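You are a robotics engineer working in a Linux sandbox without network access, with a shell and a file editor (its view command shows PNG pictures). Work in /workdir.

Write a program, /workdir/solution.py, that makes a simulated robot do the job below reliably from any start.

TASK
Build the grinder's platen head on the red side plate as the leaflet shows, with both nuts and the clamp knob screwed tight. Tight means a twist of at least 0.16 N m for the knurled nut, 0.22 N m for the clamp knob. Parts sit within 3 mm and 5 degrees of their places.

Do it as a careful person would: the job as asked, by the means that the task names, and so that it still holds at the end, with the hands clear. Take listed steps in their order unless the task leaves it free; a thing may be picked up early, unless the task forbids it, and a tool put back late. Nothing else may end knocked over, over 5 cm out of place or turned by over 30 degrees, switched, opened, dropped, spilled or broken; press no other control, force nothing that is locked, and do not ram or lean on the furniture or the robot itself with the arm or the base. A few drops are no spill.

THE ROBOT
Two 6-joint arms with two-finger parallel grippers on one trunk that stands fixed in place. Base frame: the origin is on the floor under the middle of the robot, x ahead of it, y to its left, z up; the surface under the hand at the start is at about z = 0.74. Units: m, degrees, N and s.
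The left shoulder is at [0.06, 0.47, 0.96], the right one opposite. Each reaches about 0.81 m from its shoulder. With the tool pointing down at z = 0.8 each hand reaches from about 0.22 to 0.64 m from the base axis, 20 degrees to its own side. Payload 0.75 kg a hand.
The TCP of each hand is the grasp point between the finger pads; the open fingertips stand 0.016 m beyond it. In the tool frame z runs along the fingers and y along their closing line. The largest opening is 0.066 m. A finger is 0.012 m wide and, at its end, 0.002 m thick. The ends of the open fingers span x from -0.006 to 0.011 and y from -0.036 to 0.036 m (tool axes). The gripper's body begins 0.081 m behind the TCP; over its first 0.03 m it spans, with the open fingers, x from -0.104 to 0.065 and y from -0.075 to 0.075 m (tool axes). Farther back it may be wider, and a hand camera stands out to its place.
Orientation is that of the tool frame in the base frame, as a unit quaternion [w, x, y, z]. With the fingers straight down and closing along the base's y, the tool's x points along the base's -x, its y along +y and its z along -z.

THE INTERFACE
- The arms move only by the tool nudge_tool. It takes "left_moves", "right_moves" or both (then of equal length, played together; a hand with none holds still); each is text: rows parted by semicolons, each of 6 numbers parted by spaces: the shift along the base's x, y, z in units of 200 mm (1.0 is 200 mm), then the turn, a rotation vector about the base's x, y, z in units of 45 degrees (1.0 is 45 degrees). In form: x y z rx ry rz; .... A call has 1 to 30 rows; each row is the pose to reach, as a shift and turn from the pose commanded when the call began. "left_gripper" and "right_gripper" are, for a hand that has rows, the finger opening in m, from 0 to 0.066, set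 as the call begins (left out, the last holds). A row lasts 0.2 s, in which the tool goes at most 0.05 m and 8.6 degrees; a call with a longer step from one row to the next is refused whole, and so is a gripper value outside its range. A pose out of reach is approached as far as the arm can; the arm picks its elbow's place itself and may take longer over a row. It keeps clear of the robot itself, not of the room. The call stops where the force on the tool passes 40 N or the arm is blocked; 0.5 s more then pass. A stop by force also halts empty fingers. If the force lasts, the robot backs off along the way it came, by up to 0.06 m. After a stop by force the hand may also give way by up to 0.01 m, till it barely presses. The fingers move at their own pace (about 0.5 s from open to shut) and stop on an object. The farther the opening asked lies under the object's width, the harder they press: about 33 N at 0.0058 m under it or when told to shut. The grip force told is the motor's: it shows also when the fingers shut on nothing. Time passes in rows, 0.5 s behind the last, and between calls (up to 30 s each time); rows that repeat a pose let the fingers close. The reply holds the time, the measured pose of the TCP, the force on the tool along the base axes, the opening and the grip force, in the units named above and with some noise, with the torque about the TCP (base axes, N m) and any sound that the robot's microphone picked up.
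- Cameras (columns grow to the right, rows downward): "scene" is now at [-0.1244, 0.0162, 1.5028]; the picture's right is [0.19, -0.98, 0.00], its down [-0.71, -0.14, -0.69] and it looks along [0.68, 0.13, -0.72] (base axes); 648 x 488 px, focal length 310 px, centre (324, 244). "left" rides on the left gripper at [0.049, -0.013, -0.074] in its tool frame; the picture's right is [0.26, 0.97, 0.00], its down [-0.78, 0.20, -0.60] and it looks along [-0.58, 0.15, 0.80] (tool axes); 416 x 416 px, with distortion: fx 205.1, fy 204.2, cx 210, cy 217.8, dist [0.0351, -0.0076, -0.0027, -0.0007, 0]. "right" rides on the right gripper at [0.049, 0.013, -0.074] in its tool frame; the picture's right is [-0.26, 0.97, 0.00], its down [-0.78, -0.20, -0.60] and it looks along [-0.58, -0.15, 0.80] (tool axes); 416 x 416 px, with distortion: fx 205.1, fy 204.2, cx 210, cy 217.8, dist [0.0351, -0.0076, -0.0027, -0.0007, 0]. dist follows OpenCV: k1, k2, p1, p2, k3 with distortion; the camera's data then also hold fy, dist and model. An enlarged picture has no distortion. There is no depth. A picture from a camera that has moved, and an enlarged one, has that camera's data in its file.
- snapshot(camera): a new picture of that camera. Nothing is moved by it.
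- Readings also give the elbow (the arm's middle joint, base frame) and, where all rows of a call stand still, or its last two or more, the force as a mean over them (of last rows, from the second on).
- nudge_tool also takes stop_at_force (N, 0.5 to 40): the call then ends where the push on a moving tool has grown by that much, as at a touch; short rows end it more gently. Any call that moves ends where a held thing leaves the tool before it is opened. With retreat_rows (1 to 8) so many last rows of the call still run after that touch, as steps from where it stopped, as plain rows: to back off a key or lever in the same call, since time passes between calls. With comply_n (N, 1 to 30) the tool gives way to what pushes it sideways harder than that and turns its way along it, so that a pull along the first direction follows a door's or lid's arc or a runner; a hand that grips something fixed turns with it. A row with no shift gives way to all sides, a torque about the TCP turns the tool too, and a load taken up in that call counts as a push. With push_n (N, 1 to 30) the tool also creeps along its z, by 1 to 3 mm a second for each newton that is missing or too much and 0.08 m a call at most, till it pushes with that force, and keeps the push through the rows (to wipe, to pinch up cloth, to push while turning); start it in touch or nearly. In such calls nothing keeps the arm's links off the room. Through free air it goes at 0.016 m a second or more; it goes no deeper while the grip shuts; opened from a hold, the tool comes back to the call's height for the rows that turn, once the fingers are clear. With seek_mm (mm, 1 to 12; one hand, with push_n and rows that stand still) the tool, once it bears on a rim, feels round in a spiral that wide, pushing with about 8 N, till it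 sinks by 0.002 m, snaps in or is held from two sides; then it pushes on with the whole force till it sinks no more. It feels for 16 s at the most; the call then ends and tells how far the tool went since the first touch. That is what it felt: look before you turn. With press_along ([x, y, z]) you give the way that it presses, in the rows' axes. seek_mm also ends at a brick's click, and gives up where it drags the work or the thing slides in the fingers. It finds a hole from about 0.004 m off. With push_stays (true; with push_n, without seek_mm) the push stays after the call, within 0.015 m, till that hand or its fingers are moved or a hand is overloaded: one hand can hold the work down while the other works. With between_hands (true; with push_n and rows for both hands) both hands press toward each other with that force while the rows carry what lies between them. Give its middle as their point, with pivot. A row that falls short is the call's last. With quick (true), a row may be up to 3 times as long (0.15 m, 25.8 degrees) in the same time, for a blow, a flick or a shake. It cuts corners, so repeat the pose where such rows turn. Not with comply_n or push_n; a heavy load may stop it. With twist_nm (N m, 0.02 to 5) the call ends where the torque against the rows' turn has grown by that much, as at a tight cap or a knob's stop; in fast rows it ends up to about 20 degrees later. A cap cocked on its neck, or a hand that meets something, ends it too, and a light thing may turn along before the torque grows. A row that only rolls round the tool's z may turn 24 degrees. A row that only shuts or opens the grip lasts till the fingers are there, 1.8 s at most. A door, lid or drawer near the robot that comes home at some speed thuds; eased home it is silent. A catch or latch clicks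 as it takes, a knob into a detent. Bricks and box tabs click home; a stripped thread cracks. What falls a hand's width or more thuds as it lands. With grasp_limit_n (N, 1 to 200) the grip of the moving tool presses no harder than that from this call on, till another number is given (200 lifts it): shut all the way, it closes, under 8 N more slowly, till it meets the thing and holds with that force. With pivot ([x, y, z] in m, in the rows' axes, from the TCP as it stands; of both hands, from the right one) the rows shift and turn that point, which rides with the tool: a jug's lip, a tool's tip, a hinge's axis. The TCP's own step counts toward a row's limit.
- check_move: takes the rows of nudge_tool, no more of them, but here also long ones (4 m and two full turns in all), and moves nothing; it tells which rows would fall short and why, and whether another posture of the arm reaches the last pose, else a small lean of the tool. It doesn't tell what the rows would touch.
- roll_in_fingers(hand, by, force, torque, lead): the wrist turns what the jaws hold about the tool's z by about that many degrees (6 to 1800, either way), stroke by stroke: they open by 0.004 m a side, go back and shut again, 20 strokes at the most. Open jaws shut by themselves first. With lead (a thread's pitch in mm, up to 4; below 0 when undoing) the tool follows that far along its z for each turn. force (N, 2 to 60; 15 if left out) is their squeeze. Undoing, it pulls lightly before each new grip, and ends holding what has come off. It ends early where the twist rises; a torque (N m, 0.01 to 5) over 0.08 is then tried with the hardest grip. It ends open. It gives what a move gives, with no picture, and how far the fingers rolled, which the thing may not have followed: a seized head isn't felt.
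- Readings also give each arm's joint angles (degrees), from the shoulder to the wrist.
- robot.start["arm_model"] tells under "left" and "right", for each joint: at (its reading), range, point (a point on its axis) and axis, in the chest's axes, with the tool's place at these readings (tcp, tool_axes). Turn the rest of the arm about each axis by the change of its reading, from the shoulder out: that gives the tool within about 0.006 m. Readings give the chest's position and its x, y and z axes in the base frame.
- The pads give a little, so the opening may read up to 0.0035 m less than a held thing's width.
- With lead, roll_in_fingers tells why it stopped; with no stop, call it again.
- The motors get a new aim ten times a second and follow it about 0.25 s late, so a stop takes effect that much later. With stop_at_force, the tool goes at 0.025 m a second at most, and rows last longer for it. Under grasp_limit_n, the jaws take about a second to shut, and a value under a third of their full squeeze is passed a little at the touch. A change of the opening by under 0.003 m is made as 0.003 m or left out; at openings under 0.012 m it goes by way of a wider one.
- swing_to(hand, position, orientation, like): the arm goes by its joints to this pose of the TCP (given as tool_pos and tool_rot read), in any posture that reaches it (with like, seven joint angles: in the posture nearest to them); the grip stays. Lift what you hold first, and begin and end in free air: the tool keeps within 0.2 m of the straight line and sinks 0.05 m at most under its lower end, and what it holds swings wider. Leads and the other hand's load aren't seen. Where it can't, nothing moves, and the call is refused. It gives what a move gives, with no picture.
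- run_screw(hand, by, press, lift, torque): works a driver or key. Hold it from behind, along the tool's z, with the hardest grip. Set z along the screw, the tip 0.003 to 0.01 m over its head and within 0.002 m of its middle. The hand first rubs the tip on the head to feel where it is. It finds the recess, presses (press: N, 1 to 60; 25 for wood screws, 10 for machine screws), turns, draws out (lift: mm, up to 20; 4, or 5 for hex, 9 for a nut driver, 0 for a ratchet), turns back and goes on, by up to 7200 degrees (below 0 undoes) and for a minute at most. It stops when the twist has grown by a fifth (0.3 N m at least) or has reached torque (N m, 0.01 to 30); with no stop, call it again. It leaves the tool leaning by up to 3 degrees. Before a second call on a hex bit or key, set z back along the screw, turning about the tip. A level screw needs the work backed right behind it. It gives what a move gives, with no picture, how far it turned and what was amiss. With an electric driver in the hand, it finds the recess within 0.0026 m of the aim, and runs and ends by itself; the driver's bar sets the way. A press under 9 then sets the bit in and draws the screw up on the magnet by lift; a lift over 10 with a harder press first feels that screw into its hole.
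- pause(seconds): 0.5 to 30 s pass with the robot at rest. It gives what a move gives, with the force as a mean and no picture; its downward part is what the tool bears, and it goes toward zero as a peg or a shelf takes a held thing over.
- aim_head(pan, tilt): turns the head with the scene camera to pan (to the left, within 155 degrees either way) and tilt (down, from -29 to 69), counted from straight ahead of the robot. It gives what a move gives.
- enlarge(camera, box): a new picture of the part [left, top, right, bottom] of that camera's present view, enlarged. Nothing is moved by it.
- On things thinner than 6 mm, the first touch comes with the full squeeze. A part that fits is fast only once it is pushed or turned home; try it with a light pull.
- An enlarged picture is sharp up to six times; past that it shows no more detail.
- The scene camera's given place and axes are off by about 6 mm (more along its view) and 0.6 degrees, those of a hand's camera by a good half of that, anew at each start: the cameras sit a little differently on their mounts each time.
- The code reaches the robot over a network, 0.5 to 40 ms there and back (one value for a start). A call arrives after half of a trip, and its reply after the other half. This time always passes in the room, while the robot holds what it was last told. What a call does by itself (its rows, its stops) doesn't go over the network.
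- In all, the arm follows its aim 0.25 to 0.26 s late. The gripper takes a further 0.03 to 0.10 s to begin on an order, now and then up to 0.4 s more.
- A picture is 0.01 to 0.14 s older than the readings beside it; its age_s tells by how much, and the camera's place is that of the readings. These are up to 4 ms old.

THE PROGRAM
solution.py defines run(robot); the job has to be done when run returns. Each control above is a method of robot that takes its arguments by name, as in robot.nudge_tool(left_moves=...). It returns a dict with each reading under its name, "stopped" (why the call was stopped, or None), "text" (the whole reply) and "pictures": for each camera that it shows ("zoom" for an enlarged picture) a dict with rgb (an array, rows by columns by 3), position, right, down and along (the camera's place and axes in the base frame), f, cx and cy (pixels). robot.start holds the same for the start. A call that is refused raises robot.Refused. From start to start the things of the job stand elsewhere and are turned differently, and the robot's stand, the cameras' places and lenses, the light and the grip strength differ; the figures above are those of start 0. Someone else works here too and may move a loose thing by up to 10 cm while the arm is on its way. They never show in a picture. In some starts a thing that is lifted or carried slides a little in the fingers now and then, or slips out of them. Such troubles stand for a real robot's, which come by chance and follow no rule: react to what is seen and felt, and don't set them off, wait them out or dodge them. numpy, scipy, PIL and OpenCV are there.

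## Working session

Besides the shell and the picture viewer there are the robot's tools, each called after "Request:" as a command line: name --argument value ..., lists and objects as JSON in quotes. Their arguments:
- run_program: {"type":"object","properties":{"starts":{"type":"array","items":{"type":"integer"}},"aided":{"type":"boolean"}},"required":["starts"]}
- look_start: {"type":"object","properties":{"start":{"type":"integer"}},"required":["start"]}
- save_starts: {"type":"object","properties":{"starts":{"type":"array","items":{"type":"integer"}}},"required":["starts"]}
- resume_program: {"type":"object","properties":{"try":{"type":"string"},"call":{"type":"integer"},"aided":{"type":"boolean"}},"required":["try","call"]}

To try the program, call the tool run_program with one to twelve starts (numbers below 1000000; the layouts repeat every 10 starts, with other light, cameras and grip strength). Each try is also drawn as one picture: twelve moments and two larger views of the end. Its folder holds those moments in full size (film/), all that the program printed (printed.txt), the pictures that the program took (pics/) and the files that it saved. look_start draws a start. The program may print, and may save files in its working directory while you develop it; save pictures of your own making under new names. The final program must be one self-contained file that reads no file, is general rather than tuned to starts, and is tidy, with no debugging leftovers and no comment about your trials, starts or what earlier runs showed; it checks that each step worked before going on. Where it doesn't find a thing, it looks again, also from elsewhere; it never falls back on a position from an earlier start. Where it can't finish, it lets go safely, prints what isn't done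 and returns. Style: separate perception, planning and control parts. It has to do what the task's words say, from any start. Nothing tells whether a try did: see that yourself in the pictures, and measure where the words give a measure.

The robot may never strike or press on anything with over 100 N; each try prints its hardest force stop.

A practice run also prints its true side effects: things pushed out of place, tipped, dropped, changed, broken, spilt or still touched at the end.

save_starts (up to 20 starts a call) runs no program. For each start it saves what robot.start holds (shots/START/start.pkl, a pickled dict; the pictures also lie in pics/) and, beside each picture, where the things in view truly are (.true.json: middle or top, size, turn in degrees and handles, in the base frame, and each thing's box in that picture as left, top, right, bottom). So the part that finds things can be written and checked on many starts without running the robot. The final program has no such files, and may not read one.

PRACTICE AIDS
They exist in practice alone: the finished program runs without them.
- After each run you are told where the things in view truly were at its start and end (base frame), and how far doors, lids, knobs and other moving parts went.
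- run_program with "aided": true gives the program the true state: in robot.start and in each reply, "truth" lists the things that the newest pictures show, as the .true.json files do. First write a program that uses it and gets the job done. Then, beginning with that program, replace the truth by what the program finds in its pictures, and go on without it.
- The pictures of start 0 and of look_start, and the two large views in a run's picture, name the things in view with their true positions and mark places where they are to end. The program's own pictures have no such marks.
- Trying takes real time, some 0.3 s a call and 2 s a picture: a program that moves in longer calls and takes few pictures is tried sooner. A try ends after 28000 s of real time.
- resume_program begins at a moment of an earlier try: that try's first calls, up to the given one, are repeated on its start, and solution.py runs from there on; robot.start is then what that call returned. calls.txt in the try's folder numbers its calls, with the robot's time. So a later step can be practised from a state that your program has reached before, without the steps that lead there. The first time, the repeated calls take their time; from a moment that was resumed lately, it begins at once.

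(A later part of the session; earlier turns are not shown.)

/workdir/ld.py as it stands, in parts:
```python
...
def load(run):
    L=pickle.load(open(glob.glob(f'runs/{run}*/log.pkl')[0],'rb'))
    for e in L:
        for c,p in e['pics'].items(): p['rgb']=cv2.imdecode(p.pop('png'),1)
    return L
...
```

View /tmp/a.jpg

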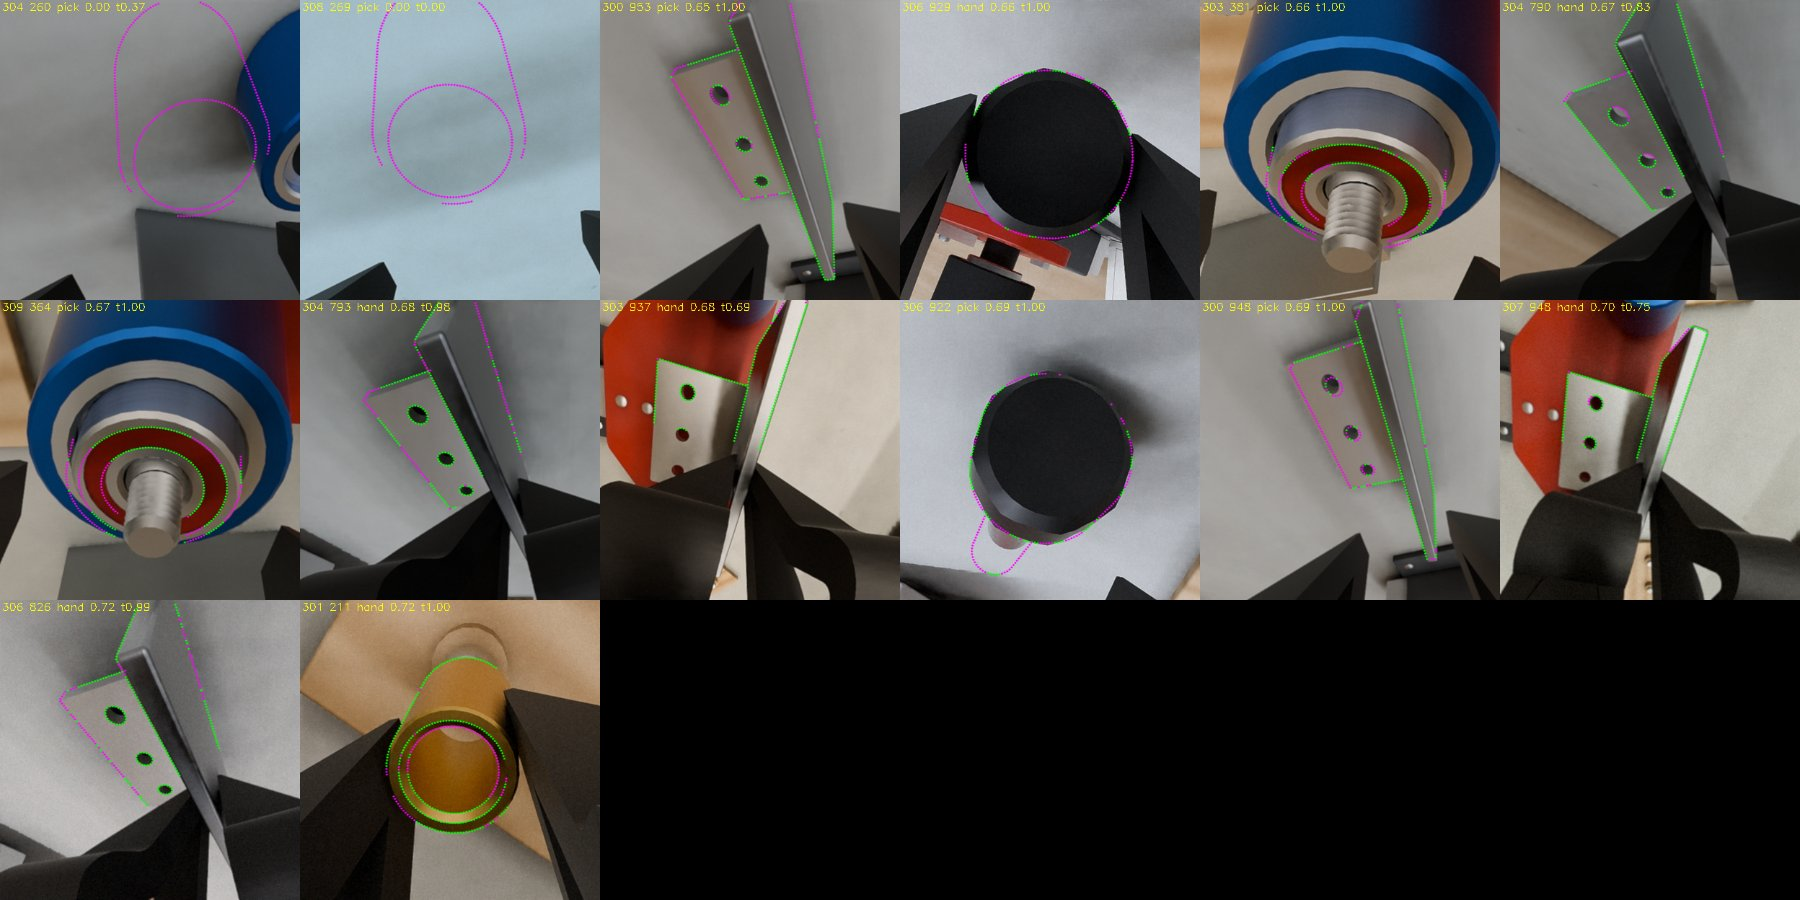

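```bash
cd /workdir; awk '$1>=452 && $1<=476' runs/024_start301/log.txt | cut -c1-170; echo; awk '$1>=328 && $1<=362' runs/024_start305/log.txt | cut -c1-170; echo; python3 an9.py 024
```

```text
454  look washer 1.00 tint 1.00 [0.0 0.3 0.1] [-0.0 -0.0  0.0]
456  at grasp [-0.2 -0.2 -0.3]
457  gripped 22.80 23.70 [-0.1  0.3 -0.3]
459  look washer 0.98 tint 1.00 [ 0.3 -0.1  0.1] [-1.9  0.4  0.0]
459    truth [-1.0 -1.6 -1.3] tilt 2 mine 1.88 at [0.432, 0.268, 0.785]
462  fix 0.95 761 [ 0.1 -0.1 -0.0] [ 0.0  0.0 -0.0]
463  look washer 0.96 tint 1.00 [-0.2  0.2  0.3] [ 0.1  0.1 -0.0]
463    truth [-0.2 -0.6 -0.1] tilt 1 mine 0.41 at [0.488, 0.089, 0.898]
464  at entry [ 0.1 -0.7 -1.7]
464    truth [-0.4 -0.3 -0.0] tilt 1 mine 0.16 at [0.49, 0.089, 0.886]
465   lower 8.20 [ 2.0 -2.4  4.8] 22.60
466   lower 5.73 [ 2.3 -2.4  5.9] 22.60
467   lower -1.50 [ 3.0 -3.0 12.3] 22.60
470  look washer 0.02 tint 0.07 [-1.9  2.3  0.6] [-1.1  0.4  0.0]
470    truth [ 0.7 -2.0 10.5] tilt 54 mine 0.00 at [0.491, 0.088, 0.877]
471  fix 0.93 235 [-0.1 -0.1 -0.3] [ 0.0  0.1 -0.0]
472  look washer 0.03 tint 0.08 [-2.3  2.4  0.8] [-1.1  0.4 -0.0]
472    truth [ 0.7 -2.0 10.5] tilt 54 mine 0.00 at [0.491, 0.088, 0.877]
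472 TROUBLE the washer is not seen at its seat
475  fix 0.88 263 [2.0 0.0 0.8] [-0.1 -0.1  0.4]
476  on pin 0.12 [-1.1  0.3  8.2] 1.73

328  look black wheel 0.91 tint 1.00 [-0.0  0.0 -0.0] [0.0 0.0 0.0]
328    truth [ 0.7 -0.7  0.5] tilt 0 mine 0.28 at [0.492, 0.092, 0.919]
330  at entry [-0.1  0.3 -1.3]
330    truth [ 1.2 -0.3  0.1] tilt 0 mine 0.08 at [0.491, 0.09, 0.908]
331   lower 66.70 [ 1.2 -0.3  1.7] 50.20
332   lower 60.20 [ 1.2 -0.4  0.7] 50.20
333   lower 48.43 [ 1.3 -0.7  1.0] 50.20
334   lower 35.95 [ 0.7 -0.4  0.3] 50.20
335   lower 23.47 [ 1.4 -0.9  1.1] 50.20
336   lower 10.98 [ 1.6 -1.1  0.9] 50.20
337   lower -1.50 [ 2.9 -2.6  5.8] 50.20
340  look black wheel 0.51 tint 1.00 [ 2.3 -1.9  0.9] [1.0 0.2 0.0]
340    truth [ 3.0 -2.0  4.0] tilt 3 mine 0.00 at [0.493, 0.088, 0.84]
341  fix 0.96 162 [ 0.3 -0.1  0.3] [ 0.1  0.2 -0.1]
342  look black wheel 0.51 tint 1.00 [ 2.4 -1.9  1.1] [ 1.0  0.3 -0.0]
342    truth [ 3.0 -2.0  4.0] tilt 3 mine 0.00 at [0.493, 0.088, 0.84]
342 TROUBLE the black wheel is not seen at its seat
345  fix 0.61 141 [-0.1  0.2 -0.1] [-0.0  0.0 -0.1]
346  on pin 0.99 [ 1.3 -1.1  4.5] 3.51
346 CARRY black wheel left cost 2.28 tilt 15.00 15.00 from [483.3  87.0 816.5] 0.00 to [483.3  87.0 812.0] 0.00 -42.12 stroke 0.00
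348  look black wheel 0.53 tint 1.00 [ 2.8 -2.6 -0.3] [0.0 0.0 0.0]
348 TROUBLE the black wheel is not where it was
352  fix 0.61 142 [-0.0 -0.0 -0.2] [-0.1 -0.1  0.0]
353  on pin 0.98 [ 0.8 -2.7  6.2] 3.32
353 CARRY black wheel left cost 3.13 tilt 15.00 15.00 from [483.3  87.0 818.2] 0.00 to [483.3  87.0 812.0] 0.00 -42.12 stroke 0.00
356  look black wheel 0.54 tint 1.00 [ 3.6 -3.5 -2.0] [ 0.0  0.0 -0.0]
356 TROUBLE the black wheel is not where it was
359 no fix 0.58 167
360  on pin 0.94 [ 1.5 -0.6  5.0] 3.32
360 CARRY black wheel left cost 3.25 tilt 15.00 15.00 from [483.3  87.0 817.0] 0.00 to [483.3  87.0 812.0] 0.00 -42.12 stroke 0.00

spacer       n20 entry [ 0.1  0.1 -0.2] [0.4 0.4 1. ] first [ 0.5  0.1 -0.2] [0.6 0.3 1.2] last [0.4 0.2 2. ] [0.5 0.4 1.7]
     worst first [('306', '92', [1.5, 0.8, 1.2]), ('300', '119', [1.1, -0.1, 0.5]), ('309', '69', [1.1, 0.1, -0.1])]
bearing      n44 entry [ 0.1  0.1 -0.1] [0.5 0.5 1. ] first [0.7 0.1 0.9] [1.  0.5 2.4] last [0.6 0.1 3.1] [0.9 0.4 2. ]
     worst first [('309', '125', [3.7, 0.4, 7.2]), ('306', '325', [3.4, 0.5, 8.2]), ('306', '312', [1.9, 0.8, 7.2])]
sleeve       n21 entry [ 0.2 -0.1 -0.2] [0.5 0.4 0.9] first [ 0.4 -0.1 -0.4] [0.7 0.5 1.7] last [0.7 0.  2.3] [0.8 0.5 2.5]
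     worst first [('301', '296', [1.7, -1.0, -0.1]), ('304', '172', [1.6, 0.3, 0.8]), ('300', '253', [1.2, -0.5, 0.2])]
black wheel  n10 entry [-0.1  0.  -0.6] [0.5 0.3 1. ] first [ 0.6  0.2 -0.5] [0.7 0.3 1.3] last [1.1 0.2 3.1] [1.5 0.3 2.1]
     worst first [('301', '339', [1.5, 0.5, 0.5]), ('305', '330', [1.1, 0.6, 1.7]), ('302', '300', [1.2, -0.3, -1.0])]
blue wheel   n 9 entry [ 0.  -0.3  0.1] [0.6 0.5 1.1] first [-0.2 -0.4 -2.2] [0.9 0.3 1.9] last [ 0.2 -0.1  1.1] [0.7 0.4 0.3]
     worst first [('301', '368', [-1.4, -0.5, -3.0]), ('302', '332', [-1.4, -0.2, -3.0]), ('308', '304', [0.9, -0.9, -0.2])]
washer       n18 entry [ 0.2  0.1 -0. ] [0.5 0.3 0.7] first [ 0.7 -0.   0.7] [0.9 0.4 2.4] last [ 1.  -0.   3.3] [1.  0.3 2.5]
     worst first [('301', '464', [3.1, -0.5, 4.8]), ('306', '381', [2.4, 0.2, 6.7]), ('304', '387', [1.4, -0.4, 2.5])]
nut          n17 entry [-0.1 -0.  -0.2] [0.5 0.5 1.3] first [0.4 0.4 3.7] [0.8 0.6 0.5] last [0.4 0.4 3.7] [0.8 0.6 0.5]
     worst first [('300', '562', [2.8, 1.2, 5.4]), ('300', '575', [1.4, 0.8, 3.5]), ('307', '541', [1.2, 1.1, 4.1])]
platen       n 8 entry [-0.  -0.1  0.1] [0.7 0.6 1.6] first [0.2 0.  0.4] [1.4 0.3 2.7] last [0.9 0.1 3. ] [1.1 0.3 1.6]
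     worst first [('302', '916', [3.5, 0.1, 6.9]), ('302', '924', [-1.5, -0.0, -1.4]), ('300', '966', [-0.6, -0.3, 0.4])]
clamp knob   n 7 entry [0.1 0.2 0.1] [0.4 0.5 1.1] first [-0.1 -0.3  3.6] [0.2 0.5 0.2] last [-0.1 -0.3  3.6] [0.2 0.5 0.2]
     worst first [('300', '994', [0.2, -1.3, 3.7]), ('302', '956', [-0.2, -0.8, 3.5]), ('306', '953', [-0.5, 0.3, 3.9])]
```

```bash
cd /workdir; cat > an11.py <<'EOF'
import re,glob,sys,pickle,numpy as np
np.set_printoptions(suppress=True,precision=1,linewidth=200)
def vec(s): return np.array([float(x) for x in re.findall(r'-?\d+\.\d+|-?\d+',s)])
N={'spacer':'short spacer','bearing':'sealed bearing','sleeve':'distance sleeve','black wheel':'rubber tyred wheel','blue wheel':'blue idler wheel','washer':'thrust washer','nut':'knurled nut','clamp knob':'clamp knob','platen':'flat platen'}
for d in sorted(glob.glob('runs/%s_start*'%sys.argv[1])):
    LG=pickle.load(open(d+'/log.pkl','rb')); T={n['call']:n['truth'] for n in LG if n['what']=='truth'}
    E=[]
    for l in open(d+'/log.txt'):
        if 'CARRY' in l:
            m=re.match(r'\d+ CARRY (.*) (left|right) cost',l); kind,side=m.groups(); to=vec(l.split(' to ')[1].split(']')[0]); tilt=l.split('tilt ')[1].split()[0]
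        elif 'at entry' in l: E.append((kind,side,to,tilt,[(int(l.split()[0]),None,vec(l.split('[')[1]))]))
        elif ' lower ' in l and E and E[-1][2] is to: E[-1][4].append((int(l.split()[0]),float(l.split()[2]),vec(l.split('[')[1].split(']')[0])))
    for kind,side,to,tilt,rows in E:
        if kind in('nut','clamp knob') or not any(h is not None and h>0 and m[2]>3.3 for c,h,m in rows): continue
        print(d[-3:],kind,side,'to z',to[2],'tilt',tilt)
        for c,h,m in rows[:6]:
            t=[t for t in T.get(c,[]) if t['name']==N[kind] and np.hypot(t['centre'][0]-.49,t['centre'][1]-to[1]/1e3)<.03]
            t=max(t,key=lambda t:t['centre'][2]) if t else None
            print('    ',c,h,m,t and (t['centre'],t['tilt']))
EOF
python3 an11.py 024
```

```text
300 spacer right to z 796.0 tilt 15.00
     119 None [0.3 0.1 1.2] ([0.49, -0.09, 0.893], 1)
     120 82.7 [0.9 0.7 0.5] ([0.49, -0.089, 0.885], 0)
     121 76.2 [ 0.6  0.1 -1.2] ([0.49, -0.09, 0.877], 1)
     122 62.29 [1.3 0.7 6.4] ([0.491, -0.089, 0.871], 3)
300 bearing right to z 808.0 tilt 15.00
     191 None [ 0.1  0.5 -0. ] ([0.491, -0.089, 0.89], 1)
     192 64.2 [1.2 0.9 3.7] ([0.491, -0.089, 0.881], 7)
     193 56.37 [0.5 0.9 1.1] ([0.49, -0.089, 0.871], 8)
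     194 44.8 [ 0.3 -0.1  4.7] ([0.49, -0.09, 0.863], 8)
     195 33.22 [ 0.5 -0.4  5.9] ([0.49, -0.09, 0.853], 6)
     196 21.65 [ 0.3 -0.5  4.3] ([0.49, -0.09, 0.84], 6)
300 sleeve left to z 818.0 tilt 15.00
     253 None [-0.3 -0.3  0.3] ([0.491, 0.089, 0.904], 1)
     254 60.7 [ 0.6 -1.2  0.2] ([0.492, 0.089, 0.897], 1)
     255 54.2 [ 0.7 -1.3  5.1] ([0.492, 0.089, 0.895], 2)
301 spacer left to z 796.0 tilt 15.00
     64 None [-0.2  0.2 -1. ] ([0.49, 0.091, 0.89], 1)
     65 82.7 [ 0.7 -0.1 -0.4] ([0.491, 0.09, 0.885], 1)
     66 76.2 [ 1.  -0.3  0.5] ([0.491, 0.09, 0.879], 1)
     67 65.49 [ 1.2 -0.6  4. ] ([0.491, 0.089, 0.872], 1)
     68 54.33 [ 0.8 -0.7  4.1] ([0.49, 0.09, 0.861], 6)
     69 43.16 [ 0.5 -0.4  2.5] ([0.49, 0.09, 0.848], 5)
301 washer left to z 864.0 tilt 15.00
     464 None [ 0.1 -0.7 -1.7] ([0.49, 0.089, 0.886], 1)
     465 8.2 [ 2.  -2.4  4.8] ([0.492, 0.088, 0.88], 25)
     466 5.73 [ 2.3 -2.4  5.9] ([0.492, 0.088, 0.879], 34)
     467 -1.5 [ 3.  -3.  12.3] ([0.492, 0.087, 0.878], 40)
302 platen right to z 796.0 tilt 20.00
     916 None [1.7 0.  3.4] ([0.495, 0.001, 0.856], 0)
     917 11.5 [2.3 2.6 6.9] ([0.497, 0.003, 0.848], 1)
303 sleeve right to z 818.0 tilt 29.00
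     232 None [ 0.2  0.4 -1.8] ([0.49, 0.01, 0.902], 0)
     233 60.7 [ 0.1  0.6 -2.4] ([0.491, 0.01, 0.894], 0)
     234 54.2 [ 1.  -0.7 -2.3] ([0.491, 0.009, 0.888], 1)
     235 41.2 [ 0.   0.5 -1. ] ([0.49, 0.01, 0.876], 3)
     236 30.53 [ 0.1  0.8 -0.9] ([0.49, 0.01, 0.866], 3)
     237 19.85 [0.2 0.8 4.3] ([0.49, 0.01, 0.861], 3)
304 bearing left to z 808.0 tilt 22.00
     148 None [ 0.1 -1.  -1.9] ([0.49, 0.009, 0.889], 0)
     149 64.2 [ 0.2 -1.2  2.1] ([0.49, 0.009, 0.88], 1)
     150 55.03 [ 1.5 -1.1  3. ] ([0.491, 0.009, 0.872], 0)
     151 43.73 [ 0.9 -0.9  5.9] ([0.49, 0.01, 0.864], 9)
     152 32.42 [ 1.  -1.   6.8] ([0.49, 0.01, 0.854], 6)
304 sleeve left to z 818.0 tilt 36.00
     172 None [0.8 0.3 0. ] ([0.491, 0.19, 0.904], 1)
     173 60.7 [ 1.5 -0.6  0.8] ([0.492, 0.189, 0.898], 0)
     174 54.2 [ 1.3 -0.6  0.3] ([0.491, 0.19, 0.891], 2)
     175 43.29 [ 1.5 -1.6  3.5] ([0.491, 0.189, 0.883], 3)
     176 32.1 [ 0.7 -0.9  0.5] ([0.491, 0.19, 0.869], 4)
     177 20.9 [ 0.5 -0.9  3.7] ([0.49, 0.19, 0.861], 3)
306 spacer left to z 796.0 tilt 29.00
     92 None [0.2 0.9 0.3] ([0.49, 0.011, 0.892], 0)
     93 82.7 [ 1.6 -0.6  1.2] ([0.491, 0.009, 0.886], 1)
     94 76.2 [ 1.4 -0.6  0.6] ([0.491, 0.009, 0.879], 1)
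     95 65.6 [ 1.4 -0.9  4.6] ([0.491, 0.009, 0.872], 1)
     96 54.41 [ 1.  -0.1  5. ] ([0.49, 0.01, 0.862], 7)
     97 43.23 [ 0.9 -0.1  6.6] ([0.49, 0.01, 0.852], 6)
306 bearing left to z 808.0 tilt 29.00
     141 None [-0.2 -0.  -0.5] ([0.49, 0.01, 0.89], 0)
     142 64.2 [ 1.6 -0.2  1.2] ([0.491, 0.01, 0.879], 1)
     143 54.23 [ 1.3 -0.8  3.5] ([0.491, 0.009, 0.871], 1)
     144 43.08 [ 1.1 -0.4  6.5] ([0.49, 0.01, 0.863], 9)
306 bearing left to z 854.0 tilt 29.00
     312 None [1.  0.2 0.2] ([0.492, 0.011, 0.891], 0)
     313 18.2 [ 1.9 -0.8  7.2] ([0.492, 0.009, 0.885], 1)
306 bearing left to z 854.0 tilt 29.00
     319 None [-0.2  0.6 -1.6] ([0.49, 0.011, 0.889], 0)
     320 18.2 [ 1.5 -0.9  6.5] ([0.492, 0.009, 0.884], 0)
306 bearing left to z 854.0 tilt 29.00
     325 None [ 0.1 -0.3 -0.2] ([0.492, 0.01, 0.891], 0)
     326 18.2 [ 2.7 -2.2  8.2] ([0.494, 0.008, 0.886], 1)
306 washer left to z 864.0 tilt 29.00
     381 None [ 0.2 -0.3  0. ] ([0.491, 0.009, 0.888], 0)
     382 8.2 [ 1.8 -1.6  6.7] ([0.492, 0.008, 0.882], 3)
307 spacer left to z 796.0 tilt 22.00
     91 None [ 0.1 -0.2  0.1] ([0.49, 0.01, 0.891], 0)
     92 82.7 [ 0.5 -0.7 -1. ] ([0.49, 0.009, 0.884], 0)
     93 76.2 [-0.1  0.  -1.6] ([0.49, 0.01, 0.877], 0)
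     94 61.9 [ 0.8 -0.9  3.8] ([0.49, 0.009, 0.868], 6)
     95 49.22 [ 0.4 -0.3  5. ] ([0.49, 0.01, 0.857], 6)
     96 36.54 [ 0.4 -0.5  5.7] ([0.49, 0.01, 0.845], 6)
308 spacer left to z 796.0 tilt 29.00
     92 None [-0.2 -0.4 -0.3] ([0.49, 0.01, 0.891], 0)
     93 82.7 [ 0.4 -0.8  2.7] ([0.49, 0.009, 0.888], 1)
     94 76.2 [ 0.9 -0.9  3. ] ([0.491, 0.009, 0.882], 1)
     95 67.66 [ 1.3 -0.6  2.7] ([0.491, 0.009, 0.873], 1)
     96 56.14 [ 1.1 -0.7  5.4] ([0.49, 0.01, 0.864], 8)
     97 44.61 [ 1.3 -0.6  3.5] ([0.49, 0.01, 0.851], 5)
308 sleeve right to z 818.0 tilt 29.00
     213 None [-0.5 -1.1 -1.3] ([0.49, 0.009, 0.902], 1)
     214 60.7 [1.  0.2 3.3] ([0.491, 0.011, 0.899], 0)
     215 54.2 [-0.1  0.6  1.4] ([0.49, 0.011, 0.891], 1)
     216 44.18 [1.  0.8 4.7] ([0.491, 0.011, 0.885], 0)
     217 32.76 [1.2 1.  2.7] ([0.491, 0.011, 0.871], 5)
     218 21.34 [1.  1.  9.9] ([0.49, 0.01, 0.867], 4)
309 bearing left to z 808.0 tilt 0.00
     125 None [ 0.2 -0.3  1.3] ([0.491, 0.19, 0.892], 1)
     126 64.2 [ 3.3 -1.7  7.2] ([0.493, 0.188, 0.885], 6)
309 bearing left to z 808.0 tilt 22.00
     162 None [ 0.5 -0.5 -0. ] ([0.491, 0.009, 0.89], 0)
     163 64.2 [-0.3  0.2 -0.5] ([0.49, 0.01, 0.877], 0)
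     164 52.83 [ 0.7 -0.6  3.9] ([0.49, 0.01, 0.87], 2)
     165 41.97 [-0.1  0.2 -1.3] ([0.49, 0.01, 0.854], 3)
     166 31.1 [0.2 0.1 0.4] ([0.49, 0.01, 0.845], 3)
     167 20.23 [ 0.3 -0.2  1.5] ([0.49, 0.01, 0.835], 3)
309 sleeve right to z 818.0 tilt 29.00
     220 None [ 0.3  0.6 -1.6] ([0.49, 0.011, 0.902], 1)
     221 60.7 [0.5 0.6 2.3] ([0.491, 0.011, 0.899], 1)
     222 54.2 [1.1 0.4 3.7] ([0.491, 0.011, 0.894], 1)
     223 46.03 [0.6 1.5 2.4] ([0.491, 0.011, 0.885], 1)
     224 34.15 [0.7 0.4 2.3] ([0.49, 0.011, 0.873], 3)
     225 22.27 [0.3 0.5 5.8] ([0.49, 0.01, 0.864], 3)
309 bearing left to z 854.0 tilt 22.00
     347 None [-0.2 -0.   0.6] ([0.489, 0.009, 0.891], 0)
     348 18.2 [-0.3 -0.1  3.7] ([0.489, 0.009, 0.881], 1)
     349 10.19 [ 0.3 -0.9  3.3] ([0.49, 0.009, 0.873], 1)
     350 -1.5 [ 0.6 -0.1  6.2] ([0.49, 0.01, 0.864], 8)
```

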